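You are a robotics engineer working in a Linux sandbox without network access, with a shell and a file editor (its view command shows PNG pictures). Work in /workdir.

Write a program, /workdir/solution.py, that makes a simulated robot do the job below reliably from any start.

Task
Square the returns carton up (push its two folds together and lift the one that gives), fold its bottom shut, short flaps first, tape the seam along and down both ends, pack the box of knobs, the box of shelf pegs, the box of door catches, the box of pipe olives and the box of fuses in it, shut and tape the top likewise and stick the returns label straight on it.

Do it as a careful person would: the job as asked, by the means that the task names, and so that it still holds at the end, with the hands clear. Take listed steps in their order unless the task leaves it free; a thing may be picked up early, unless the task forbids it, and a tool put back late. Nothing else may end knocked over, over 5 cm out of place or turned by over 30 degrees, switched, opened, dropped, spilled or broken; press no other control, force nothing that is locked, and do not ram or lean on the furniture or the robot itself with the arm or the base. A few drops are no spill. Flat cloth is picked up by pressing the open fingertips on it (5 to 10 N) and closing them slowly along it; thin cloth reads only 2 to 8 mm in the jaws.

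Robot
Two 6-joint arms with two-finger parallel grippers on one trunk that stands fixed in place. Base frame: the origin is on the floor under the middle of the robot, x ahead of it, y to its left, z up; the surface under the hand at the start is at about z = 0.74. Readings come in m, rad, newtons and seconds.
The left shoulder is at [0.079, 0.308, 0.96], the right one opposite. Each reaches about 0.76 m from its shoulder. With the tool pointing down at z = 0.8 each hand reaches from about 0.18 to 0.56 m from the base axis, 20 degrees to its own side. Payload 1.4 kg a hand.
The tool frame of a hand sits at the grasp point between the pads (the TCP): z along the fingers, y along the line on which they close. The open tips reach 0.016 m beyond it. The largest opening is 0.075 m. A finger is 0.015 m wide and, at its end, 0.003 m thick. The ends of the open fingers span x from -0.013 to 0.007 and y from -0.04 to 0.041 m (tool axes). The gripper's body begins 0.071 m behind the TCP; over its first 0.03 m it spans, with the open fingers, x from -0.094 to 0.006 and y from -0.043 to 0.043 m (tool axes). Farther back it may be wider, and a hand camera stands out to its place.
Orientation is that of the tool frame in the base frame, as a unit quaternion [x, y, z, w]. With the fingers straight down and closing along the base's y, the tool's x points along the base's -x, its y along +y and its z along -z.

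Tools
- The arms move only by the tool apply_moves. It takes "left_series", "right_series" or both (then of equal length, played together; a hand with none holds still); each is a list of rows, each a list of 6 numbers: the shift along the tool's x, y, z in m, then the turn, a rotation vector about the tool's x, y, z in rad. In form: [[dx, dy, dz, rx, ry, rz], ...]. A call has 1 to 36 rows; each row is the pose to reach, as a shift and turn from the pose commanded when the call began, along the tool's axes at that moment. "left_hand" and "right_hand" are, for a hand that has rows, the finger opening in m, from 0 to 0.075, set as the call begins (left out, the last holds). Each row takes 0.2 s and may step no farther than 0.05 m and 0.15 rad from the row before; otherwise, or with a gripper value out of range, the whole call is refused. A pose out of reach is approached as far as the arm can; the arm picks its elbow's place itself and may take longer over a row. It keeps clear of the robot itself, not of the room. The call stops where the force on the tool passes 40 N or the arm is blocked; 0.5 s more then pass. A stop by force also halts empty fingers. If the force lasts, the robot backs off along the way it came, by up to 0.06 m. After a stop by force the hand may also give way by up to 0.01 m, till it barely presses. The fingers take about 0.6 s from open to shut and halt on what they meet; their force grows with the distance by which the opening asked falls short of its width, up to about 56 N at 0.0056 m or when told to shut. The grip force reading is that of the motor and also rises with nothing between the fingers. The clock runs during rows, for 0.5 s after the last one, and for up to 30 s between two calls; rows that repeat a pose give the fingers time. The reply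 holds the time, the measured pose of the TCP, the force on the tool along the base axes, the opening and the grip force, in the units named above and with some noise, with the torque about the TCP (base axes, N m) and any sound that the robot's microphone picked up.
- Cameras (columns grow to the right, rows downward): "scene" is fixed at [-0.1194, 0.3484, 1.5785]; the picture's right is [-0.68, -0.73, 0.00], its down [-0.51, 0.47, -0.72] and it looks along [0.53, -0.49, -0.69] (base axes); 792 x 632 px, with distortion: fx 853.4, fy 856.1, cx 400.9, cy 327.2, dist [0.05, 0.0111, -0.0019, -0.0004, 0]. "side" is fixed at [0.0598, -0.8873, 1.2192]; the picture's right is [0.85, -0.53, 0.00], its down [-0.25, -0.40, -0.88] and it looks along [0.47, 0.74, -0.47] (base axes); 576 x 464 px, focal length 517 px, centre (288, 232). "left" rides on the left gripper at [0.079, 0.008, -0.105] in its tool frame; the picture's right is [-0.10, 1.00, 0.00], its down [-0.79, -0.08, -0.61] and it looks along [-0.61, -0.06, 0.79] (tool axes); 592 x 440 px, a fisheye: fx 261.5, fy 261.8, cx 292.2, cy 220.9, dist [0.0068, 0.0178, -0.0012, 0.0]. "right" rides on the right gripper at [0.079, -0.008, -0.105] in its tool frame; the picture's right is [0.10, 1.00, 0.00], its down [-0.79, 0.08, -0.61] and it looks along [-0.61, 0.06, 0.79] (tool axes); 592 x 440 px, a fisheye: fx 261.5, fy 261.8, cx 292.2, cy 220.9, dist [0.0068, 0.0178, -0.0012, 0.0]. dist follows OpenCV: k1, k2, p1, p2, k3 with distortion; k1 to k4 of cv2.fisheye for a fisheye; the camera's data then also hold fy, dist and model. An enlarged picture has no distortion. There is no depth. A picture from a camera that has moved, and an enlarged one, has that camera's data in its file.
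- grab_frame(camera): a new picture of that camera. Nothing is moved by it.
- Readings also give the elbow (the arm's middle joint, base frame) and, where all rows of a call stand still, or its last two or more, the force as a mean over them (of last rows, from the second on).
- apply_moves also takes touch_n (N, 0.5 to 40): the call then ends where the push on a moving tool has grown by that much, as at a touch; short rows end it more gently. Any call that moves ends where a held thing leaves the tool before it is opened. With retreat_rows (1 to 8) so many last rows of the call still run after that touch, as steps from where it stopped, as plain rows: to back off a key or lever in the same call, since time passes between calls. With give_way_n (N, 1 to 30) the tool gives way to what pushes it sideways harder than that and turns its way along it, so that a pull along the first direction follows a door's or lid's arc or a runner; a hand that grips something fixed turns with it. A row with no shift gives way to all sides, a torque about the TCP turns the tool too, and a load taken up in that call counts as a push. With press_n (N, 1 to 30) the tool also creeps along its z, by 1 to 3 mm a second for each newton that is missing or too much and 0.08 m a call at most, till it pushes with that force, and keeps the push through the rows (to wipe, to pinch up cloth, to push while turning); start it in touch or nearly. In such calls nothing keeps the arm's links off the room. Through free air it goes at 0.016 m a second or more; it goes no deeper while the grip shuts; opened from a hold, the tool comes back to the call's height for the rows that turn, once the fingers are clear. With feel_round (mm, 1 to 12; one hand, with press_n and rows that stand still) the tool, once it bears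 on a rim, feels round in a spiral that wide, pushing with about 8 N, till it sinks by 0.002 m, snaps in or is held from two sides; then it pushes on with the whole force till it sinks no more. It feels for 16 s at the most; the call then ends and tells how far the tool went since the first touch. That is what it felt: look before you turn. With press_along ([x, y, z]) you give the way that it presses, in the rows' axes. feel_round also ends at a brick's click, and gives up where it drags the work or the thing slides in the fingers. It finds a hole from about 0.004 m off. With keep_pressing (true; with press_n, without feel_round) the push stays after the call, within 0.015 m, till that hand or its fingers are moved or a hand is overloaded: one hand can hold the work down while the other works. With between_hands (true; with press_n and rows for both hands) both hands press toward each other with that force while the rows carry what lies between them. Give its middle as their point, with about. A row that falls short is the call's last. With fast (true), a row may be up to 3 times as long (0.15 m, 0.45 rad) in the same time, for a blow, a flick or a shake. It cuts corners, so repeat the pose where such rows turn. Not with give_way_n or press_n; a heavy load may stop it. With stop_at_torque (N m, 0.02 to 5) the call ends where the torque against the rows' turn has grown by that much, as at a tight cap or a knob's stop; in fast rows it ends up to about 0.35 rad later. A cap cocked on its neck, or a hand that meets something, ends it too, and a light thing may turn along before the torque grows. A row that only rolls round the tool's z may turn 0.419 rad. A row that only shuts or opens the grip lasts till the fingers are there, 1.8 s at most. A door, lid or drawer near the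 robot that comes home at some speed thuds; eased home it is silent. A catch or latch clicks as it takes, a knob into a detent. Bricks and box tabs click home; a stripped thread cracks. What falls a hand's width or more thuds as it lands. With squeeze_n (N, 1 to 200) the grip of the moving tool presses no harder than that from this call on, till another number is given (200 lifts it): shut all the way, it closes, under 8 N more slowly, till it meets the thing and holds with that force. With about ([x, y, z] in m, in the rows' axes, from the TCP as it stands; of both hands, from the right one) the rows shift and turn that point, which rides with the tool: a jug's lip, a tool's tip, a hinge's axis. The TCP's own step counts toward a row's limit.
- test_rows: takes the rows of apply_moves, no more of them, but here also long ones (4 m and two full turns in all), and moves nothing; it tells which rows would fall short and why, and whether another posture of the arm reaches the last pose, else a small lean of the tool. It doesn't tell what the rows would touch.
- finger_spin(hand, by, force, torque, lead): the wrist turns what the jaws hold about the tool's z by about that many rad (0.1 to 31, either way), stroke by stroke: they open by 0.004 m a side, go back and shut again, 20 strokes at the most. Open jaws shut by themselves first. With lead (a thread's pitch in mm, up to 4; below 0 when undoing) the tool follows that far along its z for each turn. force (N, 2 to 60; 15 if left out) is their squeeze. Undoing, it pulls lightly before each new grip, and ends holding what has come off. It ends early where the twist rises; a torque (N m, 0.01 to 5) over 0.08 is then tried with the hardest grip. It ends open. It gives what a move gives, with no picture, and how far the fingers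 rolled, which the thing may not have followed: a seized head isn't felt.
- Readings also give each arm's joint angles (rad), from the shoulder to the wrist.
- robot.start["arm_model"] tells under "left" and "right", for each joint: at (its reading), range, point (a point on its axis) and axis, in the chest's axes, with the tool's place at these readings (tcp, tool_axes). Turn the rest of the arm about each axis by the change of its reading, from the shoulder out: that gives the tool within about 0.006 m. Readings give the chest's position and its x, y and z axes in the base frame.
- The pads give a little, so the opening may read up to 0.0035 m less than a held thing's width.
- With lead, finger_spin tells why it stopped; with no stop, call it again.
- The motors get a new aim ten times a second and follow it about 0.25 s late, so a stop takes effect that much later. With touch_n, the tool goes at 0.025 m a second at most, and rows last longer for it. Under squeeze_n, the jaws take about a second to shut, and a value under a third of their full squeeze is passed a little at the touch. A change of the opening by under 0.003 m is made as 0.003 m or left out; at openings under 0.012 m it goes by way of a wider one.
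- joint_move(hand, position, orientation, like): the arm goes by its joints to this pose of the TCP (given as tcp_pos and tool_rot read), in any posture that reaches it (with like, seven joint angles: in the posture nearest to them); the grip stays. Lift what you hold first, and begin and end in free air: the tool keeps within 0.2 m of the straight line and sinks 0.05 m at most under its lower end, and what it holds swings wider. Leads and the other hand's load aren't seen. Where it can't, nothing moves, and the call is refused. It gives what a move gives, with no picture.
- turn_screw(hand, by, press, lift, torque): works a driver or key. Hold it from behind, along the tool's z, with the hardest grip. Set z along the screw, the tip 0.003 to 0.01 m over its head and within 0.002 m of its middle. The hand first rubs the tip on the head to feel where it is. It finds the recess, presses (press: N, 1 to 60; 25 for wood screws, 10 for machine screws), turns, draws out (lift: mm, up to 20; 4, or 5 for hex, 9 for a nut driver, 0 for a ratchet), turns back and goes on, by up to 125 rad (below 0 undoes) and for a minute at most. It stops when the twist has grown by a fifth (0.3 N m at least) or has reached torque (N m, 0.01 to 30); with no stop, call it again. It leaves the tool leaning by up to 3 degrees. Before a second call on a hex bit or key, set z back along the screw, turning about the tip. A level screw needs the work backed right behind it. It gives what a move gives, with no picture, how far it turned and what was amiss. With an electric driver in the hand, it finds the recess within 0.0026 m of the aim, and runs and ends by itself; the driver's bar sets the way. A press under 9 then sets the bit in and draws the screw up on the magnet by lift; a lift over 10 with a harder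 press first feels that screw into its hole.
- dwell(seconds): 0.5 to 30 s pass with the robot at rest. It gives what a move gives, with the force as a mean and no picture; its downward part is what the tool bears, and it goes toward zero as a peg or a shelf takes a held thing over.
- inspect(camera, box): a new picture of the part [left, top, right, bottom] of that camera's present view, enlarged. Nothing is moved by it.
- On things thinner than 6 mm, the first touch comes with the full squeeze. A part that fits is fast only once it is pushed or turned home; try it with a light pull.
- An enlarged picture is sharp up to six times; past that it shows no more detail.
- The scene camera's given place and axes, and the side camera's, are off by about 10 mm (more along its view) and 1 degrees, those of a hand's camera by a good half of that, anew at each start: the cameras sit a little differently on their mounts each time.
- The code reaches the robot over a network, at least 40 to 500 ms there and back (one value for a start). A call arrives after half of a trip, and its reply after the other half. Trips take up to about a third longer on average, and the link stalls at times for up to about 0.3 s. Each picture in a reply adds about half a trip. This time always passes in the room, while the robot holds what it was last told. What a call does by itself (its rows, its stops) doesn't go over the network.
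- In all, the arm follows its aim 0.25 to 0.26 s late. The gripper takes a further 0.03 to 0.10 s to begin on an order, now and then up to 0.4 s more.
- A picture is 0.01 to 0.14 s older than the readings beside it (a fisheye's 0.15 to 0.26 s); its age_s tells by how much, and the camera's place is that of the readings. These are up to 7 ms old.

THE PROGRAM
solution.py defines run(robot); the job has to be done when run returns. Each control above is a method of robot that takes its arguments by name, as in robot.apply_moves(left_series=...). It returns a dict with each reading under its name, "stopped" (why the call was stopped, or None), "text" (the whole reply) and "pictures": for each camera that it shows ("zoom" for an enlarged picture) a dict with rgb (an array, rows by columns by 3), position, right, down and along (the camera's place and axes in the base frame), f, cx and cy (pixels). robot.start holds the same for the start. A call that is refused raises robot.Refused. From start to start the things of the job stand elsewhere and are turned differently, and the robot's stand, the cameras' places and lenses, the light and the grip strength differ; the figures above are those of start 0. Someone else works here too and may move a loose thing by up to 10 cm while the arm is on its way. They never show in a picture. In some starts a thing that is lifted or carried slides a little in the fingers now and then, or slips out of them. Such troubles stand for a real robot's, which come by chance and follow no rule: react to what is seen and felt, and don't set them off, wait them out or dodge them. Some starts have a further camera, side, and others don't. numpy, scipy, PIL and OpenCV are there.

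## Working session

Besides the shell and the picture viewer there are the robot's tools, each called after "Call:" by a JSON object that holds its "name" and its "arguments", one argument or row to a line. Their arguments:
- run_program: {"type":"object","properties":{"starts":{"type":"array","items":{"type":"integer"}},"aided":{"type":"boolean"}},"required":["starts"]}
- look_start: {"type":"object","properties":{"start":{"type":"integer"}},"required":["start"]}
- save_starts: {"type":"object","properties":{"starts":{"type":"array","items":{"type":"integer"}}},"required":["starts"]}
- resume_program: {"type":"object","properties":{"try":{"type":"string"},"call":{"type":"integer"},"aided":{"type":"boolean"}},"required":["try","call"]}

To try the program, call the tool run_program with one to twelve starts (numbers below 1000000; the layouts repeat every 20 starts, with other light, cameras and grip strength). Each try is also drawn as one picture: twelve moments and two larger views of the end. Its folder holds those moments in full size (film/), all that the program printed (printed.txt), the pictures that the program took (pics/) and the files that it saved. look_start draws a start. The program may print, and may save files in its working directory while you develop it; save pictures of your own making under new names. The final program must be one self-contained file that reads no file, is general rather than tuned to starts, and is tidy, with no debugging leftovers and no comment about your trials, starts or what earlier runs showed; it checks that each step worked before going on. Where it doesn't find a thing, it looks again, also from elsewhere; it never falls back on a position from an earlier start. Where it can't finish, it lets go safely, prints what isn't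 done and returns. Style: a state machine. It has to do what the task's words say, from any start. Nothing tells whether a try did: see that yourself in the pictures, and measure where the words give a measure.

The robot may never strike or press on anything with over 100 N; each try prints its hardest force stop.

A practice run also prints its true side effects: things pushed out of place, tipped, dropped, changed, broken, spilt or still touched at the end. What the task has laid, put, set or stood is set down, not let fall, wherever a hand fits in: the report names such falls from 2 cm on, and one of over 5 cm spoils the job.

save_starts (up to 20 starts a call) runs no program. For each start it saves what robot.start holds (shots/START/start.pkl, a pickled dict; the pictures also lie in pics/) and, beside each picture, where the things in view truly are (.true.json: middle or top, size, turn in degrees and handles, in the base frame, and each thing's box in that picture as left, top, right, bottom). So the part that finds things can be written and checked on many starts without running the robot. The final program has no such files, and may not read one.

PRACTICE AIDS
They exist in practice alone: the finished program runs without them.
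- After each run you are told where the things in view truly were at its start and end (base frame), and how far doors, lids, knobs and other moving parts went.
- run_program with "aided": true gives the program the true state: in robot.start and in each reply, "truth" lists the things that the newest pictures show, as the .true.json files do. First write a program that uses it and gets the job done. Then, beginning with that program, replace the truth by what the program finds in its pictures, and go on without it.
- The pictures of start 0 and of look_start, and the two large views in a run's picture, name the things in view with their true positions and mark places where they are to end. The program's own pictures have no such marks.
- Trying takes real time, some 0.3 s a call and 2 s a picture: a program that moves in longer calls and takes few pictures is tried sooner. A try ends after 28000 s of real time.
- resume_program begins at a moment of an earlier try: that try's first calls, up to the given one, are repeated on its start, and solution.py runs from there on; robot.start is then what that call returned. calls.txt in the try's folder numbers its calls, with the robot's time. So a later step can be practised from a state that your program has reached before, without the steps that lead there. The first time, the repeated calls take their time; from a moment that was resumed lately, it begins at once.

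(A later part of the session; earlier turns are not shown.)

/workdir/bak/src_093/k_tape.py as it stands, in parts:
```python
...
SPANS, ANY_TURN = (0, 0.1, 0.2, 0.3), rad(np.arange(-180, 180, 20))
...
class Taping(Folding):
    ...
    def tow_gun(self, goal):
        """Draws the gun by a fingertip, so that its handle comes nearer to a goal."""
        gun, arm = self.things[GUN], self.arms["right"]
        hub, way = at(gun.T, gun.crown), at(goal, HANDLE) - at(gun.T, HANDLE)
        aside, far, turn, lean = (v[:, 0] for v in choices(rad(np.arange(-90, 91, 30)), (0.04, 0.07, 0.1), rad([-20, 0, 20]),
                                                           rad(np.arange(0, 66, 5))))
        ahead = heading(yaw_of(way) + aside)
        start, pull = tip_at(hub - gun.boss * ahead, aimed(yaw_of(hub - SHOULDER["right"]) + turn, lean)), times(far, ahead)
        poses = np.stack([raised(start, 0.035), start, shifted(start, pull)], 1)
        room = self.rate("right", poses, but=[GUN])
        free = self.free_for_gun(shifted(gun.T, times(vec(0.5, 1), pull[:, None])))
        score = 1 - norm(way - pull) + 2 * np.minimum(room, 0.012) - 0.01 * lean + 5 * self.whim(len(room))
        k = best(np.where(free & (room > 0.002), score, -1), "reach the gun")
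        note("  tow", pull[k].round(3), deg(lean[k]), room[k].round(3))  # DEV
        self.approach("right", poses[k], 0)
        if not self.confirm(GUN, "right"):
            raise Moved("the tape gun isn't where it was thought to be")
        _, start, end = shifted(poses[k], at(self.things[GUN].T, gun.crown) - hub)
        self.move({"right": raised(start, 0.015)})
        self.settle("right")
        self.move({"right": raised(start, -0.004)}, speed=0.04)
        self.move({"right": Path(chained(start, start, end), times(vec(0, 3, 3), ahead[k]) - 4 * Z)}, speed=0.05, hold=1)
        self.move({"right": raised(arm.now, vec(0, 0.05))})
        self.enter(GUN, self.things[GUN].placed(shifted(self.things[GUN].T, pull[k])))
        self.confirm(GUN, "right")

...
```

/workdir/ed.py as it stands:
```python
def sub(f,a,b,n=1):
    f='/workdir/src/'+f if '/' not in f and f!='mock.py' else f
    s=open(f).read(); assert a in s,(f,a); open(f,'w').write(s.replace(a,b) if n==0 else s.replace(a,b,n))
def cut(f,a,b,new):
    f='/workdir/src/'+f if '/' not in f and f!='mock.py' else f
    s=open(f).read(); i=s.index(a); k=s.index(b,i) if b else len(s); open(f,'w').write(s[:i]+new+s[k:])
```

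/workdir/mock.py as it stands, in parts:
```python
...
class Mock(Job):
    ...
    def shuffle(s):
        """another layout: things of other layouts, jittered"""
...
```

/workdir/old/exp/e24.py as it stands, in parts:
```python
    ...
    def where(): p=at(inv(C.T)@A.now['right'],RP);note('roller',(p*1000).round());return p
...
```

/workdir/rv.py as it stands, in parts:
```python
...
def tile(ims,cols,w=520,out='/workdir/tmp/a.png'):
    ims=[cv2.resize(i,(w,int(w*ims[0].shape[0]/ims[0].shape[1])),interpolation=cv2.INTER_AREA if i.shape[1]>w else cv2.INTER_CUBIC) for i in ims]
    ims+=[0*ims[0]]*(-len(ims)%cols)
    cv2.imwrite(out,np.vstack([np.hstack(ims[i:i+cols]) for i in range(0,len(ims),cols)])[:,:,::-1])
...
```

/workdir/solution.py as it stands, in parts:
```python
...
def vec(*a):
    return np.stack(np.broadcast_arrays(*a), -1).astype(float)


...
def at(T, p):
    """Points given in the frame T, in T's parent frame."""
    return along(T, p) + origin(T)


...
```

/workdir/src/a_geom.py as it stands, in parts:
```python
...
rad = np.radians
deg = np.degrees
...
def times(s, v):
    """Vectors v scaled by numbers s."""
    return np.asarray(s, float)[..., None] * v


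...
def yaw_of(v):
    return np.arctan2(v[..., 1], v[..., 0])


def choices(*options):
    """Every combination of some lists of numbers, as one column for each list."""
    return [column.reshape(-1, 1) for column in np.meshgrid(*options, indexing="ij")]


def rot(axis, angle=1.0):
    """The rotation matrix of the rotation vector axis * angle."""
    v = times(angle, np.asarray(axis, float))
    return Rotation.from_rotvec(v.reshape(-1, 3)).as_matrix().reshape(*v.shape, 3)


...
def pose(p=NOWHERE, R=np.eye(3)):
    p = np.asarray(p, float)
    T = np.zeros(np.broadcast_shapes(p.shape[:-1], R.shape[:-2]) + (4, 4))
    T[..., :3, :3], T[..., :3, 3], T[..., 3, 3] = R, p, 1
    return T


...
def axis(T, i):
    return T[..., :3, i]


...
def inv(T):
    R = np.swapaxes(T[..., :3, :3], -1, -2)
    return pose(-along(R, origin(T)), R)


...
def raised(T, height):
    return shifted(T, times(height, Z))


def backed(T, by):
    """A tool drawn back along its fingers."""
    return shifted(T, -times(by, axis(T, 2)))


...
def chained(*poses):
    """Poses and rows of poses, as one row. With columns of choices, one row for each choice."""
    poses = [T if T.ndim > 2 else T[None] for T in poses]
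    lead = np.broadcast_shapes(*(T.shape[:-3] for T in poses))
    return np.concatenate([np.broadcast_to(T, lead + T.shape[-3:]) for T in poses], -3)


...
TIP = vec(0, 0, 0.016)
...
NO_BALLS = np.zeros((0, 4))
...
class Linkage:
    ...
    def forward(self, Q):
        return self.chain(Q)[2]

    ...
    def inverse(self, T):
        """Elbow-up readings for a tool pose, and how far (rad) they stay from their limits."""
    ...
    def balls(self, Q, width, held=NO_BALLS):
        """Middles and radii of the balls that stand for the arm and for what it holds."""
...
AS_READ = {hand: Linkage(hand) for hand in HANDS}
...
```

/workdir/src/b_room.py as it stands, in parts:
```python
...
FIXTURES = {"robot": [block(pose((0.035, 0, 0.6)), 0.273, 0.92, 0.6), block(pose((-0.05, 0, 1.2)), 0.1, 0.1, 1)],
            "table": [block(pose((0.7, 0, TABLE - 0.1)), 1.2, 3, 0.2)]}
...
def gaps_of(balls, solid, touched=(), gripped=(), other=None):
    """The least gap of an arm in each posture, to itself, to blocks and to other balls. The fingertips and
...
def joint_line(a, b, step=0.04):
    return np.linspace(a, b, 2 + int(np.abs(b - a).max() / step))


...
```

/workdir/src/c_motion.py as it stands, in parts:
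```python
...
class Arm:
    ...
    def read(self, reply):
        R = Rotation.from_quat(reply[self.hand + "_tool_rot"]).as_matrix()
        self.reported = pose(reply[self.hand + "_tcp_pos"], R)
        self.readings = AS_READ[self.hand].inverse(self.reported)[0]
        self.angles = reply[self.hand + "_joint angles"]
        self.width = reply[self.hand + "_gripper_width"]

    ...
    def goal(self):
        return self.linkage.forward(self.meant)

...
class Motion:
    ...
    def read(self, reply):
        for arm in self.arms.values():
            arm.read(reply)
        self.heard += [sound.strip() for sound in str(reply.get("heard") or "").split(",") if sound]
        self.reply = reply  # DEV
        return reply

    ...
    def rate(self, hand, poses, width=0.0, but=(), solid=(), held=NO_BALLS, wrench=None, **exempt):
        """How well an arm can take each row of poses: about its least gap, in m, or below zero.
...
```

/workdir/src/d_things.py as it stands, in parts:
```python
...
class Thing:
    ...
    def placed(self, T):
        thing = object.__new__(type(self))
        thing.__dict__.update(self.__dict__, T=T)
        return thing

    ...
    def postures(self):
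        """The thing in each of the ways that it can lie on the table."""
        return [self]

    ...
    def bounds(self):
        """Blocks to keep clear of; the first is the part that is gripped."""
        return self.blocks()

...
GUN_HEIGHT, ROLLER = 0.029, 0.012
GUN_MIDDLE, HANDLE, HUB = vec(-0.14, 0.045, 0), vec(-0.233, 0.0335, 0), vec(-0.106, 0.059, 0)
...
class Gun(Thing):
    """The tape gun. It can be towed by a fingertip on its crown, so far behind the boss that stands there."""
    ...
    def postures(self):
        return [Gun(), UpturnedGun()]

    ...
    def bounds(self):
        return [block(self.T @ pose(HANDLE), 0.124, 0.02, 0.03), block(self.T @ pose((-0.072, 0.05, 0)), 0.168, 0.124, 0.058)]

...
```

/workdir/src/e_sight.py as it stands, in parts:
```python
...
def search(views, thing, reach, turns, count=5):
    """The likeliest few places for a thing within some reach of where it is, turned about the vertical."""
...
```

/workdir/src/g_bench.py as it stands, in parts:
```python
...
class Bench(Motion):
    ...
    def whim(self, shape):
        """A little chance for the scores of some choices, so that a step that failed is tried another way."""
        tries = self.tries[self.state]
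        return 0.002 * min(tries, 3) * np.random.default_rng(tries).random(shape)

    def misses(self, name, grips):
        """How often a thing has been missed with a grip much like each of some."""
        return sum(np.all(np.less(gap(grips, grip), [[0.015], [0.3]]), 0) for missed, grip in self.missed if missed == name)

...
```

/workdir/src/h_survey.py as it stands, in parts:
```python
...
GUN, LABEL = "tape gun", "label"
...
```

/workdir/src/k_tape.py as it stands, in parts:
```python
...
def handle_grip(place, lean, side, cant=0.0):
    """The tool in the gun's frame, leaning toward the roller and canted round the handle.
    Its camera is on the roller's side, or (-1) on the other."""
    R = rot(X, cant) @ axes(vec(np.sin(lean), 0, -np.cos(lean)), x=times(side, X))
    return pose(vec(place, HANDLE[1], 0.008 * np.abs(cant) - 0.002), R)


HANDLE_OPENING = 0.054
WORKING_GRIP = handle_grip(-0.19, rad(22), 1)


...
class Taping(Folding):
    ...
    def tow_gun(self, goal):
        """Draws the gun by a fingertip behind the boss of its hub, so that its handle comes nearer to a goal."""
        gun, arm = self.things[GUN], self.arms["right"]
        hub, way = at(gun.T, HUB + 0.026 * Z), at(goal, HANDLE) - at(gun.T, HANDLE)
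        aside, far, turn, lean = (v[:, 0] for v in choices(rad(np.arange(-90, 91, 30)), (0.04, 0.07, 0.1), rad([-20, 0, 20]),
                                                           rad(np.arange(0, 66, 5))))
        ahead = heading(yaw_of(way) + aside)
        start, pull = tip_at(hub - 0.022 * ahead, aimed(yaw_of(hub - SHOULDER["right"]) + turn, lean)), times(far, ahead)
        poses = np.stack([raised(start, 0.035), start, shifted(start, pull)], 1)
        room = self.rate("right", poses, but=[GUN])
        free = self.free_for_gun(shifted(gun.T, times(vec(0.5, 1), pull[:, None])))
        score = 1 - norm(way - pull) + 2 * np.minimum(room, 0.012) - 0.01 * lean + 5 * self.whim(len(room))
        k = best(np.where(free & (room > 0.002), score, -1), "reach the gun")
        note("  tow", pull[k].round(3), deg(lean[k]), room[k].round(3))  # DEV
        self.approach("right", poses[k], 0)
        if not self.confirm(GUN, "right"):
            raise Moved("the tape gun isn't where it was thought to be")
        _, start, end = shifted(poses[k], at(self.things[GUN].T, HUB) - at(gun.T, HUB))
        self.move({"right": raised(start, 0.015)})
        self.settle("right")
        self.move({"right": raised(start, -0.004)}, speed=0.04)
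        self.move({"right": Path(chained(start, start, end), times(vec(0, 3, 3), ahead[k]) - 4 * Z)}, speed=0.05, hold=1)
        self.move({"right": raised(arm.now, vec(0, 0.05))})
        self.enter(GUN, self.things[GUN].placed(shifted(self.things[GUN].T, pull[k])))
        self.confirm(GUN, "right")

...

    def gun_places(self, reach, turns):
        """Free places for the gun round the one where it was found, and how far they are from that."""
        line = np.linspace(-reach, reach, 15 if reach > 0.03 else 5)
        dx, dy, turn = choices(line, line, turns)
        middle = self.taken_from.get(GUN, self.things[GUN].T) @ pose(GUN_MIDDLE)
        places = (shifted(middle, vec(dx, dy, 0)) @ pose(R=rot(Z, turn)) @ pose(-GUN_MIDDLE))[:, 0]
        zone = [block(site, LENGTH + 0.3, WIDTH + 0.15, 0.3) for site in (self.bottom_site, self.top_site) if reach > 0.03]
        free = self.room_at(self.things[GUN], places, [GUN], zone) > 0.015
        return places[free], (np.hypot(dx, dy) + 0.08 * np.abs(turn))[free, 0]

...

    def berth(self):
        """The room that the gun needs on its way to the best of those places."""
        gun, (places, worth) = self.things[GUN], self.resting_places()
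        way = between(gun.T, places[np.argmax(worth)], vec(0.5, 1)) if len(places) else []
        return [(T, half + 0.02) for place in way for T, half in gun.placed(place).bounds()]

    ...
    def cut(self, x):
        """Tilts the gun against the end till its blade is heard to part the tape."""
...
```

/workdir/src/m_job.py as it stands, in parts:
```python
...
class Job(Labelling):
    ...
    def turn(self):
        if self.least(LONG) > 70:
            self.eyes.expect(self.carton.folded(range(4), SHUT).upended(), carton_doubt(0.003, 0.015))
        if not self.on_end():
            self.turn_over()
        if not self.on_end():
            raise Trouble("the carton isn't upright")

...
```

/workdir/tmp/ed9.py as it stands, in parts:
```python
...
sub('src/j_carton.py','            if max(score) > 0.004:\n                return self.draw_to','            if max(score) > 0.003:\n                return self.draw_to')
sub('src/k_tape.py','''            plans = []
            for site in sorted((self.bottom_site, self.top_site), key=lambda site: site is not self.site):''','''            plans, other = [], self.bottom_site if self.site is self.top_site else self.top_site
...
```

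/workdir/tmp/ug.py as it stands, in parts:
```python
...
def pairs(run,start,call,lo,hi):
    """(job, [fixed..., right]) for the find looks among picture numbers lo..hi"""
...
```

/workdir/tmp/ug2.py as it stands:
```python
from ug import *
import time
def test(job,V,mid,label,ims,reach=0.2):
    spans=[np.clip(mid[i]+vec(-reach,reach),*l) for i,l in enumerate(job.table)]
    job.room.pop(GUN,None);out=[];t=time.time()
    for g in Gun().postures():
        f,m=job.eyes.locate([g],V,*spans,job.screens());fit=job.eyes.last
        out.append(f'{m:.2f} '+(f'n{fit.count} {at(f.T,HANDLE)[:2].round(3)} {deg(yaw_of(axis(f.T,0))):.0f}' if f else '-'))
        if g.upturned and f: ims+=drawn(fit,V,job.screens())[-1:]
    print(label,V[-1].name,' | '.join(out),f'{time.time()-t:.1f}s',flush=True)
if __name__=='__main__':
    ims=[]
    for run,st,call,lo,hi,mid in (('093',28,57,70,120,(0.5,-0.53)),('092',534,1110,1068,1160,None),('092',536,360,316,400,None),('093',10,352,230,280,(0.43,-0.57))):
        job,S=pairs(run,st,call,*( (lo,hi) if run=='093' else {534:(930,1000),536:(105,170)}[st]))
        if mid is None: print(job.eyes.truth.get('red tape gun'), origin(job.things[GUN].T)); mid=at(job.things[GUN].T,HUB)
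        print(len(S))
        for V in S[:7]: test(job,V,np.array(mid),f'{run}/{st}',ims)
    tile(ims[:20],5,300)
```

```bash
cd /workdir/tmp && ls ../runs/092_start534/pics | grep png | sed 's/.png//' | sort -n | awk -F_ '$1>540 && $1<620' | tr '\n' ' '; echo;  ls ../runs/092_start536/pics | grep png | sed 's/.png//' | sort -n | awk -F_ '$1>305 && $1<400' | tr '\n' ' '; sed -n 455,476p ../runs/092_start534/trace.txt | cut -c1-180; sed -n 260,285p ../runs/092_start536/trace.txt | cut -c1-180; grep -i "gun" ../runs/092_start53[46]/*.txt | grep -v trace | cut -c1-250 | tail -8
```

```text
543_zoom 544_zoom 545_left 561_zoom 562_zoom 563_left 589_scene 590_side 591_right 594_scene 595_side 596_right 599_scene 600_side 601_right 604_scene 605_side 606_right 609_scene 610_side 611_right 614_scene 615_side 616_right 619_zoom 
317_zoom 318_zoom 319_left 325_zoom 326_zoom 327_left 329_zoom 330_zoom 331_right 332_zoom 333_zoom 334_left 354_scene 355_side 356_right 359_scene 360_side 361_right 364_scene 365_side 366_right 371_scene 372_side 373_right 376_scene 377_side 378_right 381_scene 382_side 383_right 386_zoom 387_zoom 388_left 389_right 390_zoom 391_zoom 392_left 393_right 396_zoom 397_zoom 398_right     [536] t=563.5 l p=[272,499,998] e=[2,-1,-2] a=0 F=[1,2,2] w=0
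    [537] t=564.9 r p=[253,44,1142] e=[-1,2,-2] a=1 F=[0,-2,-7] w=22/52
  plan lay the gun down: 1.0092 (49 of 49)
    [539] t=570.5 r p=[624,-372,1048] e=[0,0,0] a=0 F=[-1,0,0] w=0 | stopped: stopped in row 20 (right hand): the held thing left the tool; the commanded pose is now the measured o
!!! TROUBLE BOTTOM_TAPE stopped in row 20 (right hand): the held thing left the tool
    [542] t=573.1 l p=[273,498,998] e=[0,0,0] a=0 F=[0,1,0] w=0 r p=[644,-371,1100] e=[10,2,34] a=7 F=[0,0,-1] w=0
    [543] t=574.3 l p=[272,498,998] e=[0,0,0] a=0 F=[0,1,0] w=0
    [544] t=576.1 r p=[644,-371,1100] e=[10,2,35] a=7 F=[-1,0,-1] w=0
    [546] t=578.6 r p=[572,-344,929] e=[0,1,2] a=1 F=[-3,1,0] w=0
  see find tape gun: nothing
    [551] t=581.0 r p=[564,-412,961] e=[0,-2,1] a=1 F=[-2,1,-1] w=0
  see find tape gun: nothing
    [556] t=583.6 r p=[558,-331,881] e=[-2,-1,-1] a=0 F=[-1,0,0] w=0
  see find tape gun: nothing
    [561] t=586.3 r p=[549,-174,1007] e=[2,1,-4] a=1 F=[2,0,0] w=0
  see find tape gun: nothing
    [566] t=589.6 r p=[561,-454,937] e=[-1,-2,1] a=0 F=[-2,1,-1] w=0
  see find tape gun: nothing
    [571] t=592.1 r p=[595,-374,968] e=[-1,-2,-1] a=1 F=[-2,1,0] w=0
  see find tape gun: nothing
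!!! in recovery set_down the tape gun can't be found
=== BOTTOM_TAPE call 574 t=592.1 real 997
    roller [140.  -1.  39.] 2 False
    roller [140.  -1.  39.] 2 False
    [306] t=365.9 l p=[366,-98,944] e=[-1,2,2] a=0 F=[-2,2,14] w=29 r p=[551,-328,1094] e=[0,-1,4] a=1 F=[0,0,-3] w=22/60
    [307] t=368.3 r p=[540,-310,1168] e=[24,-27,31] a=4 F=[1,0,-1] w=0 | stopped: stopped in row 7 (right hand): the held thing left the tool; the commanded pose is now the measure
!!! TROUBLE BOTTOM_TAPE stopped in row 7 (right hand): the held thing left the tool
    [310] t=370.9 l p=[370,-100,961] e=[1,0,9] a=1 F=[2,-2,3] w=28 r p=[544,-306,1206] e=[2,1,24] a=6 F=[-2,0,-3] w=0
    [311] t=372.4 l p=[370,-101,964] e=[1,-1,12] a=1 F=[2,-1,5] w=37
    [312] t=373.6 l p=[368,-99,1013] e=[-1,1,1] a=0 F=[-3,4,-2] w=36
    [313] t=375.5 r p=[543,-305,1208] e=[1,2,26] a=6 F=[0,0,0] w=0
    [315] t=380.5 r p=[392,-342,928] e=[-1,0,0] a=0 F=[1,0,0] w=0
  see find tape gun: nothing
    [320] t=383.2 r p=[395,-356,994] e=[-2,0,-3] a=1 F=[2,0,-1] w=0
  see find tape gun: nothing
    [325] t=385.6 r p=[364,-320,941] e=[-2,0,0] a=0 F=[2,-2,0] w=0
  see find tape gun: nothing
    [330] t=390.6 l p=[267,497,999] e=[-3,-3,-1] a=1 F=[2,2,1] w=36
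    [332] t=392.9 r p=[371,-210,1003] e=[-1,-1,0] a=0 F=[-1,-1,-1] w=0
  see find tape gun: nothing
    [337] t=396.8 r p=[395,-432,949] e=[-1,0,1] a=0 F=[-2,2,-1] w=0
  see find tape gun: nothing
    [342] t=400.2 r p=[445,-357,996] e=[-2,-1,-1] a=0 F=[-2,2,0] w=0
  see find tape gun: nothing
!!! in recovery set_down the tape gun can't be found
=== BOTTOM_TAPE call 345 t=400.2 real 650
    [347] t=405.3 l p=[391,119,1071] e=[0,1,0] a=1 F=[-2,-1,-1] w=36 r p=[355,-226,1036] e=[0,0,-1] a=0 F=[1,-2,1] w=0
  see watch [351] sc+si+le+ri share 0.91 m 0.91 n 644 0.96/0.96/0.86/0.86 p [ 0.416 -0.163  0.876] wall [ 0.346 -0.214  0.876] yaw -51.5 up 1.00 corner 88 flaps [89, 53, 89, 53] TR
../runs/092_start536/printed.txt:While trying to tape the bottom: the tape gun can't be found.
../runs/092_start536/printed.txt:While trying to tape the bottom: the tape gun can't be found.
../runs/092_start536/printed.txt:While trying to tape the bottom: the tape gun can't be found.
../runs/092_start536/printed.txt:While trying to tape the bottom: the tape gun can't be found.
../runs/092_start536/printed.txt:While trying to tape the bottom: the tape gun can't be found.
../runs/092_start536/printed.txt:While trying to tape the bottom: the tape gun can't be found.
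../runs/092_start536/printed.txt:While trying to tape the bottom: the tape gun can't be found.
../runs/092_start536/printed.txt:Not done: tape the bottom; turn the carton over; pack the boxes; fold the top's short flaps; fold the top's long flaps; tape the top; put the tape gun back; peel the label off; lay it on the carton; press it on.
```

```bash
cd /workdir/tmp && python3 - <<'EOF'
s=open('ug2.py').read()
i=s.index("    for run,st")
s=s[:i]+'''    for run,st,call,lo,hi,mid in (('093',28,57,70,120,(0.5,-0.53)),('092',534,1110,585,617,(0.6,-0.4)),('092',536,360,350,385,(0.48,-0.4)),('093',10,352,230,280,(0.43,-0.57))):
        job,S=pairs(run,st,call,lo,hi)
        for V in S[:6]: test(job,V,np.array(mid),f'{run}/{st}',ims,0.25)
    tile(ims[:24],6,260)
'''
open('ug2.py','w').write(s)
EOF
../py ug2.py
```

```text
093/28 074_right.png 0.46 - | 0.89 n126 [ 0.547 -0.565] 166 0.8s
093/28 078_right.png 0.46 - | 0.90 n118 [ 0.547 -0.564] 166 0.7s
093/28 082_right.png 0.46 - | 0.86 n118 [ 0.548 -0.568] 165 0.7s
093/28 086_right.png 0.46 - | 0.70 n144 [ 0.548 -0.566] 165 0.8s
093/28 090_right.png 0.46 - | 0.78 n129 [ 0.548 -0.571] 165 0.8s
093/28 094_right.png 0.46 - | 0.83 n103 [ 0.547 -0.569] 165 0.9s
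092/534 591_right.png 0.46 - | 0.85 n73 [ 0.569 -0.316] 65 0.7s
092/534 596_right.png 0.46 - | 0.66 n67 [ 0.564 -0.315] 65 0.9s
092/534 601_right.png 0.46 - | 0.70 n79 [ 0.567 -0.313] 64 0.8s
092/534 606_right.png 0.46 - | 0.46 - 1.0s
092/534 611_right.png 0.46 - | 0.65 n49 [ 0.568 -0.318] 64 0.9s
092/534 616_right.png 0.46 - | 0.72 n68 [ 0.56  -0.312] 64 0.7s
092/536 356_right.png 0.46 - | 0.46 - 1.7s
092/536 361_right.png 0.46 - | 0.46 - 0.8s
092/536 366_right.png 0.46 - | 0.46 - 0.8s
092/536 373_right.png 0.46 - | 0.46 - 0.7s
092/536 378_right.png 0.46 - | 0.46 - 0.7s
092/536 383_right.png 0.46 - | 0.46 - 0.8s
093/10 273_right.png 0.46 - | 0.82 n211 [ 0.506 -0.567] -169 1.0s
093/10 278_right.png 0.46 - | 0.78 n162 [ 0.507 -0.565] -169 1.0s
```

View /workdir/tmp/a.png

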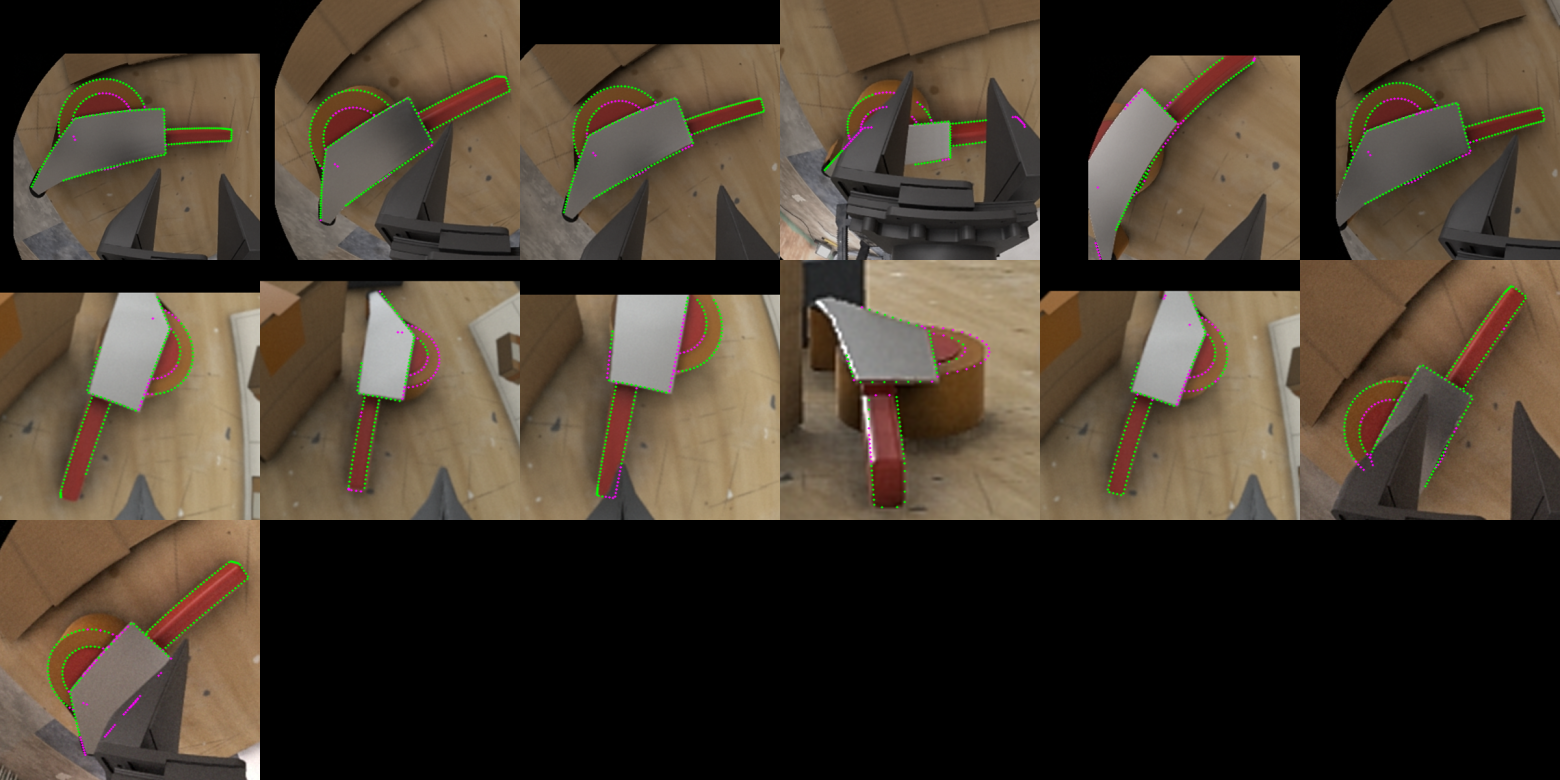

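```bash
cd /workdir/tmp && ../py - <<'EOF'
import sys;sys.path.insert(0,'/workdir')
from rv import *
d='/workdir/runs/092_start536/pics/'
tile([cv2.imread(d+f+'.png')[:,:,::-1] for f in ('354_scene','355_side','356_right','361_right','378_right','383_right')],3,520)
EOF
```

```text
(no output)
```

View /workdir/tmp/a.png

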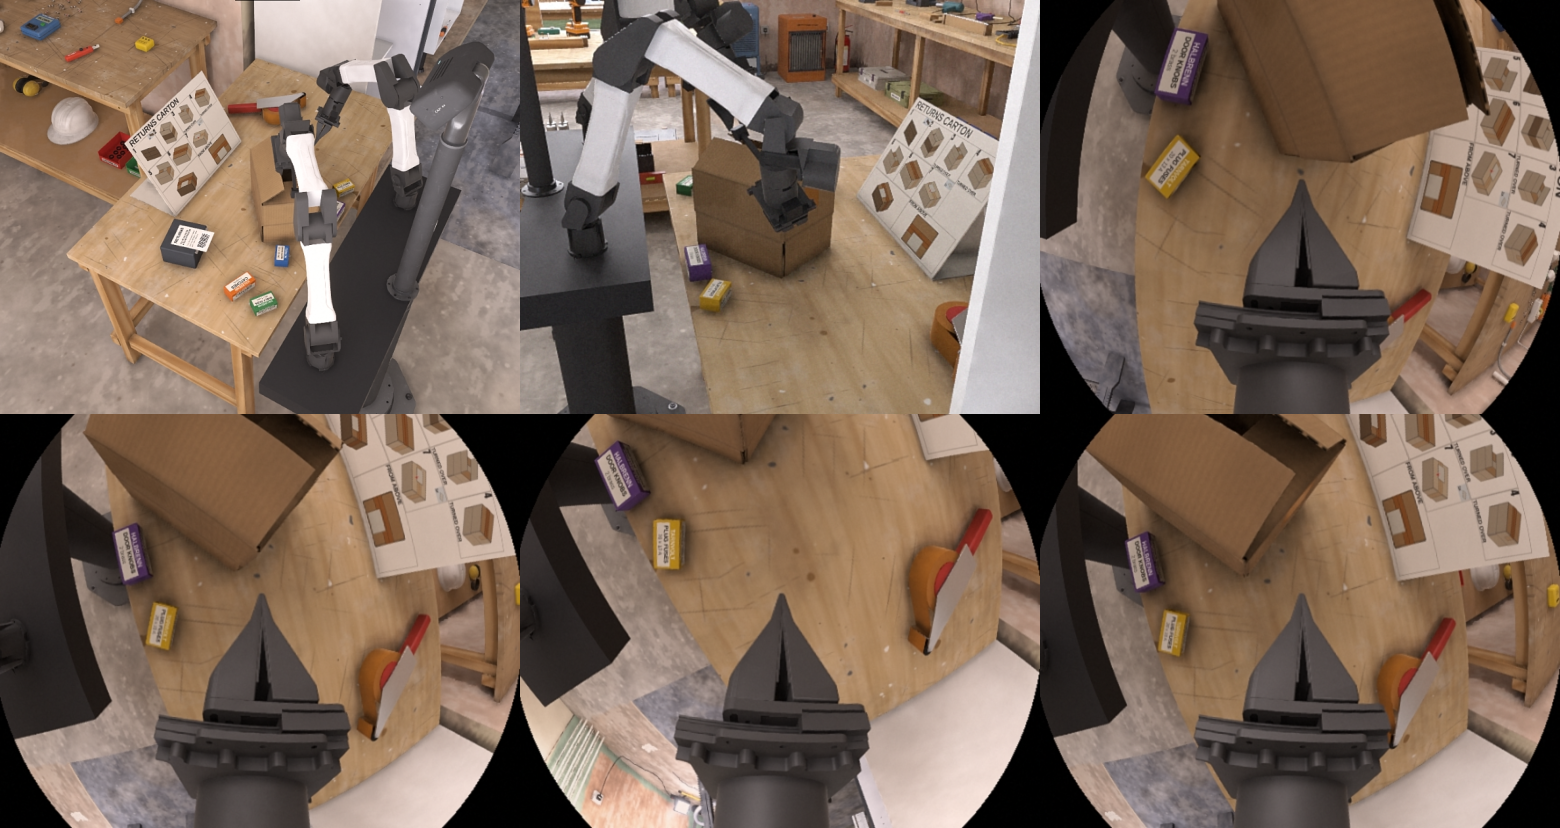

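```bash
cd /workdir/tmp && cat > ug3.py <<'EOF'
from ug2 import *
ims=[]
job,S=pairs('092',536,360,350,385)
for V in S[:6]: test(job,V,vec(0.48,-0.4),'536',ims,0.7)
import random
fs=[f for f in glob.glob('/workdir/runs/0[89]*/see/*_find_tape_gun.pkl')+glob.glob('/workdir/runs/0[89]*/see/*_confirm_tape_gun.pkl') if not re.search('093_start(10|28)|092_start53[46]|/09[01]_',f)]
random.seed(1);random.shuffle(fs);print(len(fs))
for f in sorted(fs,key=lambda f:'find' not in f)[:60]:
    m=re.search(r'runs/(\d+)_start(\d+)/see/(\d+)',f)
    try: job,V,fit=see(m[1],int(m[2]),int(m[3]))
    except Exception as e: print('skip',e);continue
    for v in V: v.name=os.path.basename(f)[:14]
    test(job,V,at(job.things[GUN].T,HUB),m[1]+'/'+m[2],ims,0.25)
tile(ims[:24],6,260)
EOF
../py ug3.py
```

```text
536 356_right.png 0.46 - | 0.46 - 1.1s
536 361_right.png 0.46 - | 0.63 n169 [ 0.791 -0.544] -151 1.7s
536 366_right.png 0.46 - | 0.63 n168 [ 0.793 -0.541] -151 1.6s
536 373_right.png 0.46 - | 0.60 n115 [ 0.794 -0.537] -151 1.5s
536 378_right.png 0.46 - | 0.59 n121 [ 0.791 -0.544] -151 1.6s
536 383_right.png 0.46 - | 0.69 n159 [ 0.792 -0.539] -151 1.7s
364
088/409 0376_107_find_ 0.71 n87 [ 0.476 -0.687] 44 | 0.46 - 0.9s
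081/334 0351_103_find_ 0.75 n161 [ 0.412 -0.677] 20 | 0.46 - 1.0s
093/36 0089_047_find_ 0.66 n83 [ 0.393 -0.664] -43 | 0.46 - 1.2s
093/36 0187_073_find_ 0.89 n90 [ 0.493 -0.622] -18 | 0.46 - 0.9s
093/36 0141_061_find_ 0.90 n90 [ 0.493 -0.624] -18 | 0.46 - 0.8s
088/410 0726_190_find_ 0.98 n141 [ 0.375 -0.683] 32 | 0.46 - 0.8s
092/545 0717_194_find_ 0.85 n78 [ 0.387 -0.686] 31 | 0.46 - 0.6s
093/5 0283_077_find_ 0.83 n66 [ 0.349 -0.858] 4 | 0.46 - 1.1s
093/5 0067_045_find_ 0.46 - | 0.46 - 0.7s
093/36 0093_049_find_ 0.70 n86 [ 0.395 -0.666] -43 | 0.46 - 0.9s
093/36 0059_041_find_ 0.81 n101 [ 0.344 -0.628] -11 | 0.46 - 0.7s
093/5 0100_051_find_ 0.54 n113 [ 0.402 -0.752] -23 | 0.46 - 1.1s
093/36 0164_067_find_ 0.89 n90 [ 0.494 -0.624] -18 | 0.46 - 0.8s
093/5 0339_089_find_ 0.96 n99 [ 0.544 -0.597] 10 | 0.46 - 0.9s
093/5 0291_079_find_ 0.77 n77 [ 0.347 -0.857] 3 | 0.46 - 1.0s
093/5 0113_055_find_ 0.89 n82 [ 0.402 -0.754] -24 | 0.46 - 1.0s
093/5 0105_053_find_ 0.88 n96 [ 0.402 -0.754] -24 | 0.46 - 0.9s
093/36 0118_055_find_ 0.46 - | 0.46 - 0.8s
081/332 0342_101_find_ 0.82 n205 [ 0.466 -0.729] 41 | 0.46 - 0.9s
093/5 0458_099_find_ 0.87 n100 [ 0.565 -0.528] -77 | 0.46 - 0.9s
081/316 0716_194_find_ 0.95 n78 [ 0.694 -0.635] 113 | 0.46 - 0.6s
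081/334 0346_101_find_ 0.55 n91 [ 0.412 -0.677] 20 | 0.46 - 0.9s
088/432 0329_101_find_ 0.80 n103 [ 0.401 -0.717] 18 | 0.46 - 0.7s
093/5 0156_059_find_ 0.92 n106 [ 0.335 -0.867] 18 | 0.46 - 0.8s
081/316 0750_207_find_ 0.97 n97 [ 0.622 -0.622] 128 | 0.46 - 0.6s
092/506 0765_202_confi 0.77 n171 [ 0.501 -0.64 ] 29 | 0.46 - 0.7s
088/400 0275_087_confi 0.94 n106 [ 0.369 -0.708] 23 | 0.46 - 0.9s
081/332 0359_107_confi 0.83 n249 [ 0.463 -0.73 ] 40 | 0.46 - 1.3s
093/33 0555_071_confi 0.46 - | 0.46 - 0.9s
093/36 0203_079_confi 0.69 n154 [ 0.492 -0.62 ] -17 | 0.46 - 1.0s
081/333 0837_210_confi 0.86 n117 [ 0.456 -0.673] 31 | 0.46 - 0.7s
081/368 0818_206_confi 0.83 n114 [ 0.432 -0.668] 27 | 0.46 - 0.7s
088/400 0268_085_confi 0.83 n169 [ 0.368 -0.708] 23 | 0.46 - 1.2s
093/16 0358_057_confi 0.46 - | 0.46 - 1.0s
088/432 0921_239_confi 0.71 n171 [ 0.452 -0.761] 12 | 0.46 - 0.9s
092/497 0375_105_confi 0.78 n116 [ 0.373 -0.676] 22 | 0.46 - 0.9s
081/332 0322_099_confi 0.93 n120 [ 0.398 -0.712] 18 | 0.46 - 1.0s
093/33 0339_057_confi 0.46 - | 0.46 - 0.9s
088/412 0964_229_confi 0.75 n235 [ 0.489 -0.788] 18 | 0.46 - 1.3s
092/497 0287_091_confi 0.90 n104 [ 0.366 -0.654] 12 | 0.46 - 1.0s
081/334 0982_239_confi 0.77 n115 [ 0.465 -0.698] 10 | 0.46 - 0.8s
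088/432 0932_241_confi 0.70 n171 [ 0.484 -0.79 ] 9 | 0.46 - 0.9s
081/318 0308_103_confi 0.95 n97 [ 0.458 -0.654] 10 | 0.46 - 0.9s
092/521 0326_099_confi 0.82 n247 [ 0.523 -0.751] 17 | 0.46 - 1.5s
093/5 0382_093_confi 0.46 - | 0.46 - 0.7s
092/519 0796_213_confi 0.95 n104 [ 0.465 -0.633] 37 | 0.46 - 0.6s
092/558 0283_095_confi 0.77 n161 [ 0.459 -0.654] 10 | 0.46 - 1.1s
088/427 0789_213_confi 0.46 - | 0.50 n117 [ 0.479 -0.667] 16 0.6s
093/36 0099_051_confi 0.58 n153 [ 0.392 -0.663] -43 | 0.52 n129 [ 0.395 -0.665] -43 1.0s
092/521 1053_247_confi 0.81 n249 [ 0.496 -0.72 ] 16 | 0.46 - 1.4s
093/36 0114_053_confi 0.46 - | 0.56 n80 [ 0.506 -0.634] -22 0.6s
081/322 0693_186_confi 0.95 n115 [ 0.469 -0.631] 34 | 0.46 - 1.0s
092/482 0454_123_confi 0.94 n112 [ 0.472 -0.631] 36 | 0.46 - 1.0s
088/410 0260_087_confi 0.86 n231 [ 0.382 -0.682] 31 | 0.46 - 1.1s
081/334 0971_237_confi 0.62 n117 [ 0.4   -0.688] 20 | 0.46 - 1.0s
088/409 1003_241_confi 0.87 n162 [ 0.437 -0.625] 31 | 0.46 - 0.9s
081/316 0786_215_confi 0.76 n100 [ 0.365 -0.642] 2 | 0.55 n86 [ 0.365 -0.643] 2 0.7s
088/410 0711_188_confi 0.97 n98 [ 0.373 -0.685] 31 | 0.46 - 0.9s
088/410 1054_250_confi 0.97 n100 [ 0.371 -0.676] 21 | 0.46 - 0.8s
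081/334 0949_230_confi 0.91 n116 [ 0.402 -0.686] 20 | 0.46 - 0.8s
```

```bash
cd /workdir/tmp && grep -n "def balls" -B22 -A22 ../src/a_geom.py | sed -n 1,75p; cat > sg.py <<'EOF'
import sys;sys.path.insert(0,'/workdir')
from rv import *
SIDE_OPENING=0.046
def side_grip(lean, side, cant):
    R = handle_grip(0, lean, side, cant)[..., :3, :3]
    up = times(np.sign(R[..., 2, 1]), R[..., 1])
    return pose(vec(-0.2, HANDLE[1] + 0.005*np.sign(cant), -GUN_HEIGHT) + (SIDE_OPENING / 2 + 0.003) * up - 0.016 * R[..., 2], R)
L=AS_READ['right']
for up in (1,0):
  g0=Gun().postures()[up]
  for cant in (74,70,66,-70):
    for side in (1,-1):
      row=[]
      for lean in (-25,-12,0,12,25):
        grip=side_grip(rad(lean),side,rad(cant))
        yaw=rad(-30)-yaw_of(axis(grip,2))
        T=pose(vec(0.5,-0.55,0.769),rot(Z,yaw))@pose(-vec(-0.2,HANDLE[1],0));g=g0.placed(T)
        Q,sp=L.inverse(T@grip);B=L.balls(Q,SIDE_OPENING,NO_BALLS)
        row.append('%5.0f %4.0f %4.2f'%(1000*gaps_of(B,[],gripped=FIXTURES['table']),1000*gaps_of(B,g.bounds()[1:],gripped=g.bounds()),sp.min()))
      print(up,cant,side,' | '.join(row),deg(Q).round())
EOF
../py sg.py
```

```text
273-        """Elbow-up readings for a tool pose, and how far (rad) they stay from their limits."""
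274-        T = inv(self.base) @ T
275-        cx, cy, cz = np.moveaxis(at(T, -WRIST_TO_TCP), -1, 0)
276-        yaw = np.arctan2(cy, cx)
277-        out = times(np.cos(yaw), T[..., 0, :3]) + times(np.sin(yaw), T[..., 1, :3])
278-        across = times(np.cos(yaw), T[..., 1, :3]) - times(np.sin(yaw), T[..., 0, :3])
279-        pitch = (np.arctan2(out[..., 2], T[..., 2, 2]) + 0.5) % (2 * math.pi) - 0.5
280-        r = np.hypot(cx, cy) - SHOULDER_OUT - WRIST_LINK * np.sin(pitch)
281-        h = cz - WRIST_LINK * np.cos(pitch)
282-        cos_bend = (r * r + h * h - UPPER_ARM ** 2 - FOREARM ** 2) / (2 * UPPER_ARM * FOREARM)
283-        bend = np.arccos(np.clip(cos_bend, -1, 1))
284-        upper = np.arctan2(r, h) - np.arctan2(FOREARM * np.sin(bend), UPPER_ARM + FOREARM * np.cos(bend))
285-        Q = vec(yaw, upper, bend + FOREARM_BEND, pitch - upper - bend - FOREARM_BEND,
286-                np.arcsin(np.clip(-across[..., 2], -1, 1)), np.arctan2(across[..., 0], across[..., 1]))
287-        Q = Q - self.sag(Q - self.sag(Q - self.offset))
288-        spare = np.minimum(Q - JOINT_LOW, JOINT_HIGH - Q)
289-        spare[..., 2] = np.minimum(spare[..., 2], 4 * (0.995 - cos_bend))
290-        return Q, spare.min(-1)
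291-
292-    def camera(self, Q, mounted=HAND_CAMERA):
293-        return self.forward(Q) @ nudged(mounted, self.mount)
294-
295:    def balls(self, Q, width, held=NO_BALLS):
296-        """Middles and radii of the balls that stand for the arm and for what it holds."""
297-        points, turns, T = self.chain(Q)
298-        shoulder, elbow, wrist, centre = np.moveaxis(points[..., 1:5, :], -2, 0)
299-        across, under = turns[..., 1, :], turns[..., 4, :]
300-        line = unit(wrist - elbow)
301-        forearm = pose(elbow, columns(line, across, np.cross(line, across)) @ rot(Y, FOREARM_BEND))
302-        fingers = FINGER_BALLS + (0, width / 2, 0, 0)
303-        fingers[1::2, 1] *= -1
304-        tool = np.vstack([HAND_BALLS, fingers, held])
305-        middles = [np.stack([shoulder + (elbow - shoulder) * s for s in np.linspace(0, 1, 6)], -2),
306-                   all_at(forearm, FOREARM_BALLS[:, :3]),
307-                   np.stack([centre - 0.062 * under, 0.35 * wrist + 0.65 * centre - 0.015 * under], -2), all_at(T, tool[:, :3])]
308-        return np.concatenate(middles, -2), np.concatenate([[0.042] * 5, [0.047], FOREARM_BALLS[:, 3], [0.038, 0.04], tool[:, 3]])
309-
310-
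311-AS_READ = {hand: Linkage(hand) for hand in HANDS}
312-
313-
314-def tip_at(p, R):
315-    """The tool's pose with its fingertips at p."""
316-    return pose(p - R @ TIP, R)
1 74 1     6  -33 0.06 |     7   -6 0.09 |     7   13 0.10 |     2   15 0.08 |    -4   17 0.04 [-21.  64. 127. -86.   9. -95.]
1 74 -1    -4  -47 0.03 |     2  -34 0.08 |     7  -25 0.10 |     7   -9 0.09 |     6    7 0.06 [-36.  62. 128. -85.  -6.  82.]
1 70 1    12  -31 0.18 |    14  -10 0.23 |    14   11 0.23 |     8   15 0.21 |    -0   17 0.15 [-21.  61. 127. -79.   8. -96.]
1 70 -1    -0  -43 0.14 |     8  -36 0.20 |    14  -26 0.23 |    14  -10 0.22 |    12    9 0.18 [-36.  58. 128. -78.  -5.  80.]
1 66 1    19  -26 0.31 |    20  -11 0.36 |    20   10 0.37 |    13   16 0.34 |     3   16 0.26 [-21.  58. 127. -73.   8. -97.]
1 66 -1     3  -41 0.26 |    13  -37 0.33 |    20  -26 0.37 |    20  -10 0.36 |    19    9 0.31 [-35.  55. 127. -70.  -5.  77.]
1 -70 1    12   -4 0.18 |    14   10 0.22 |    14   14 0.23 |     8   15 0.20 |    -0   17 0.14 [-38.  61. 127. -80.  -7.  96.]
1 -70 -1    -0  -25 0.15 |     8  -11 0.21 |    14   -1 0.23 |    14    8 0.23 |    12   11 0.18 [-23.  58. 128. -77.   6. -79.]
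0 74 1     6   -0 0.06 |     7   27 0.09 |     7   40 0.10 |     2   35 0.08 |    -4   17 0.04 [-21.  64. 127. -86.   9. -95.]
0 74 -1    -4  -23 0.03 |     2  -12 0.08 |     7   -2 0.10 |     7    7 0.09 |     6   21 0.06 [-36.  62. 128. -85.  -6.  82.]
0 70 1    12   -4 0.18 |    14   23 0.23 |    14   40 0.23 |     8   32 0.21 |    -0   15 0.15 [-21.  61. 127. -79.   8. -96.]
0 70 -1    -0  -25 0.14 |     8  -12 0.20 |    14   -2 0.23 |    14    9 0.22 |    12   22 0.18 [-36.  58. 128. -78.  -5.  80.]
0 66 1    19   -7 0.31 |    20   19 0.36 |    20   40 0.37 |    13   29 0.34 |     3   12 0.26 [-21.  58. 127. -73.   8. -97.]
0 66 -1     3  -26 0.26 |    13  -12 0.33 |    20   -2 0.37 |    20   10 0.36 |    19   24 0.31 [-35.  55. 127. -70.  -5.  77.]
0 -70 1    12  -27 0.18 |    14  -10 0.22 |    14   11 0.23 |     8   26 0.20 |    -0   15 0.14 [-38.  61. 127. -80.  -7.  96.]
0 -70 -1    -0  -42 0.15 |     8  -37 0.21 |    14  -26 0.23 |    14  -10 0.23 |    12    9 0.18 [-23.  58. 128. -77.   6. -79.]
```

```bash
cd /workdir && cat > tmp/p2.py <<'EOF'
import sys;sys.path.insert(0,'/workdir')
from ed import *
f='k_tape.py'
sub(f,'''HANDLE_OPENING = 0.054
WORKING_GRIP = handle_grip(-0.19, rad(22), 1)
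''','''def side_grip(lean, cant):
    """The same, canted so far that the lower fingertip is on the table under the handle."""
    R = handle_grip(0, lean, 1, cant)[..., :3, :3]
    tip = vec(FROM_THE_SIDE, HANDLE[1] + 0.005 * np.sign(cant), -GUN_HEIGHT)
    return pose(tip + times(np.sign(R[..., 2, 1]) * (SIDE_OPENING / 2 + 0.003), R[..., 1]) - R @ TIP, R)


HANDLE_OPENING, SIDE_OPENING, FROM_THE_SIDE, HANGING = 0.054, 0.046, -0.2, 0.22
WORKING_GRIP = handle_grip(-0.19, rad(22), 1)
''')
sub(f,'''        """Draws the gun by a fingertip behind the boss of its hub, so that its handle comes nearer to a goal."""''','''        """Draws the gun by a fingertip, so that its handle comes nearer to a goal."""''')
sub(f,'at(gun.T, HUB + 0.026 * Z), at(goal','at(gun.T, gun.crown), at(goal')
sub(f,'hub - 0.022 * ahead','hub - gun.boss * ahead')
sub(f,'at(self.things[GUN].T, HUB) - at(gun.T, HUB))','at(self.things[GUN].T, gun.crown) - hub)')
cut(f,'    def gun_places(self','    def berth(self','''    def rate_sides(self, places, grips):
        """For each of some places of the gun and each of some side grips, how well the hand can take it and lift it."""
        poses = (places[:, None] @ grips[:, 0]).reshape(-1, 1, 4, 4)
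        ways = np.concatenate([backed(poses, 0.07), poses, raised(poses, HANGING)], 1)
        return self.rate("right", ways, SIDE_OPENING, ("table", GUN), gripped=self.room["table"]).reshape(len(places), -1)

    def turn_gun(self):
        """Takes the upturned gun's handle from the side, lifts it and rolls the wrist by half a turn.
        Where that can't be done, the gun is shifted to a place where it can."""
        gun, arm = self.things[GUN], self.arms["right"]
        lean, cant = choices(rad([0, 12]), rad([70, 65, -70, -65]))
        picks, lays = side_grip(lean, cant), side_grip(lean, -cant)
        places, far = self.gun_places(Gun(), 0.22, ANY_TURN)
        rooms = self.rate_sides(places, lays)
        worths = np.where(rooms > 0.004, np.minimum(rooms, 0.012) - 0.1 * far[:, None], -1) + self.whim(rooms.shape)
        room = self.rate_sides(gun.T[None], picks)[0]
        score = np.where(room > 0.003, worths + np.minimum(room, 0.012) - 0.02 * self.misses(GUN, picks[:, 0]), -1)
        for k, i in list(zip(*np.unravel_index(np.argsort(-score, None), score.shape)))[:min(200, np.sum(score > -0.5))]:
            start, end = gun.T @ picks[i, 0], places[k] @ lays[i, 0]
            over_the_top = arm.linkage.forward(joint_line(*arm.linkage.inverse(raised(chained(start, end), HANGING))[0], 0.15))
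            way = chained(raised(start, vec(0.06, 0.14)), over_the_top, raised(end, vec(0.14, 0.06)))
            in_hand = inv(handle_grip(0, lean[i, 0], 1, -np.sign(cant[i, 0]) * math.pi / 2)[:3, :3])
            break
''')
EOF
grep -n "^def \|^TIP\|^OPEN" src/a_geom.py; grep -n "def backed" -A4 src/a_geom.py; grep -n "def raised" -A4 src/a_geom.py; grep -n "def chained" -A4 src/a_geom.py; grep -n "def between" -A8 src/a_geom.py; grep -n "def choices" -A5 src/a_geom.py; grep -n "def gap" -A6 src/a_geom.py; grep -n "def pose" -A8 src/a_geom.py
```

```text
21:def note(*a):  # DEV
35:def vec(*a):
39:def times(s, v):
44:def norm(v):
48:def unit(v):
52:def dot(a, b):
56:def wrap(a, period=2 * math.pi):
60:def heading(yaw):
64:def yaw_of(v):
68:def choices(*options):
73:def rot(axis, angle=1.0):
79:def rotvec(R):
83:def columns(*vectors):
87:def pose(p=NOWHERE, R=np.eye(3)):
94:def origin(T):
98:def axis(T, i):
102:def along(T, v):
107:def at(T, p):
112:def all_at(T, P):
117:def inv(T):
122:def lying(x, y, z, yaw):
126:def level(T, z):
131:def shifted(T, d):
135:def raised(T, height):
139:def backed(T, by):
144:def nudged(T, by):
149:def nudge_between(A, B):
153:def between(A, B, s):
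158:def gap(A, B):
164:def chained(*poses):
171:def axes(z, x=None, y=None):
178:def aimed(yaw, lean, roll=0.0):
197:OPEN = 0.075
198:TIP = vec(0, 0, 0.016)
213:def own_weight(Q):
314:def tip_at(p, R):
139:def backed(T, by):
140-    """A tool drawn back along its fingers."""
141-    return shifted(T, -times(by, axis(T, 2)))
142-
143-
135:def raised(T, height):
136-    return shifted(T, times(height, Z))
137-
138-
139-def backed(T, by):
164:def chained(*poses):
165-    """Poses and rows of poses, as one row. With columns of choices, one row for each choice."""
166-    poses = [T if T.ndim > 2 else T[None] for T in poses]
167-    lead = np.broadcast_shapes(*(T.shape[:-3] for T in poses))
168-    return np.concatenate([np.broadcast_to(T, lead + T.shape[-3:]) for T in poses], -3)
153:def between(A, B, s):
154-    turn = rotvec((inv(A) @ B)[..., :3, :3])
155-    return pose(origin(A) + times(s, origin(B) - origin(A)), A[..., :3, :3] @ rot(turn, s))
156-
157-
158-def gap(A, B):
159-    """Distance and angle between poses."""
160-    c = (np.sum(A[..., :3, :3] * B[..., :3, :3], (-1, -2)) - 1) / 2
161-    return norm(origin(A) - origin(B)), np.arccos(np.clip(c, -1, 1))
68:def choices(*options):
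69-    """Every combination of some lists of numbers, as one column for each list."""
70-    return [column.reshape(-1, 1) for column in np.meshgrid(*options, indexing="ij")]
71-
72-
73-def rot(axis, angle=1.0):
158:def gap(A, B):
159-    """Distance and angle between poses."""
160-    c = (np.sum(A[..., :3, :3] * B[..., :3, :3], (-1, -2)) - 1) / 2
161-    return norm(origin(A) - origin(B)), np.arccos(np.clip(c, -1, 1))
162-
163-
164-def chained(*poses):
87:def pose(p=NOWHERE, R=np.eye(3)):
88-    p = np.asarray(p, float)
89-    T = np.zeros(np.broadcast_shapes(p.shape[:-1], R.shape[:-2]) + (4, 4))
90-    T[..., :3, :3], T[..., :3, 3], T[..., 3, 3] = R, p, 1
91-    return T
92-
93-
94-def origin(T):
95-    return T[..., :3, 3]
```

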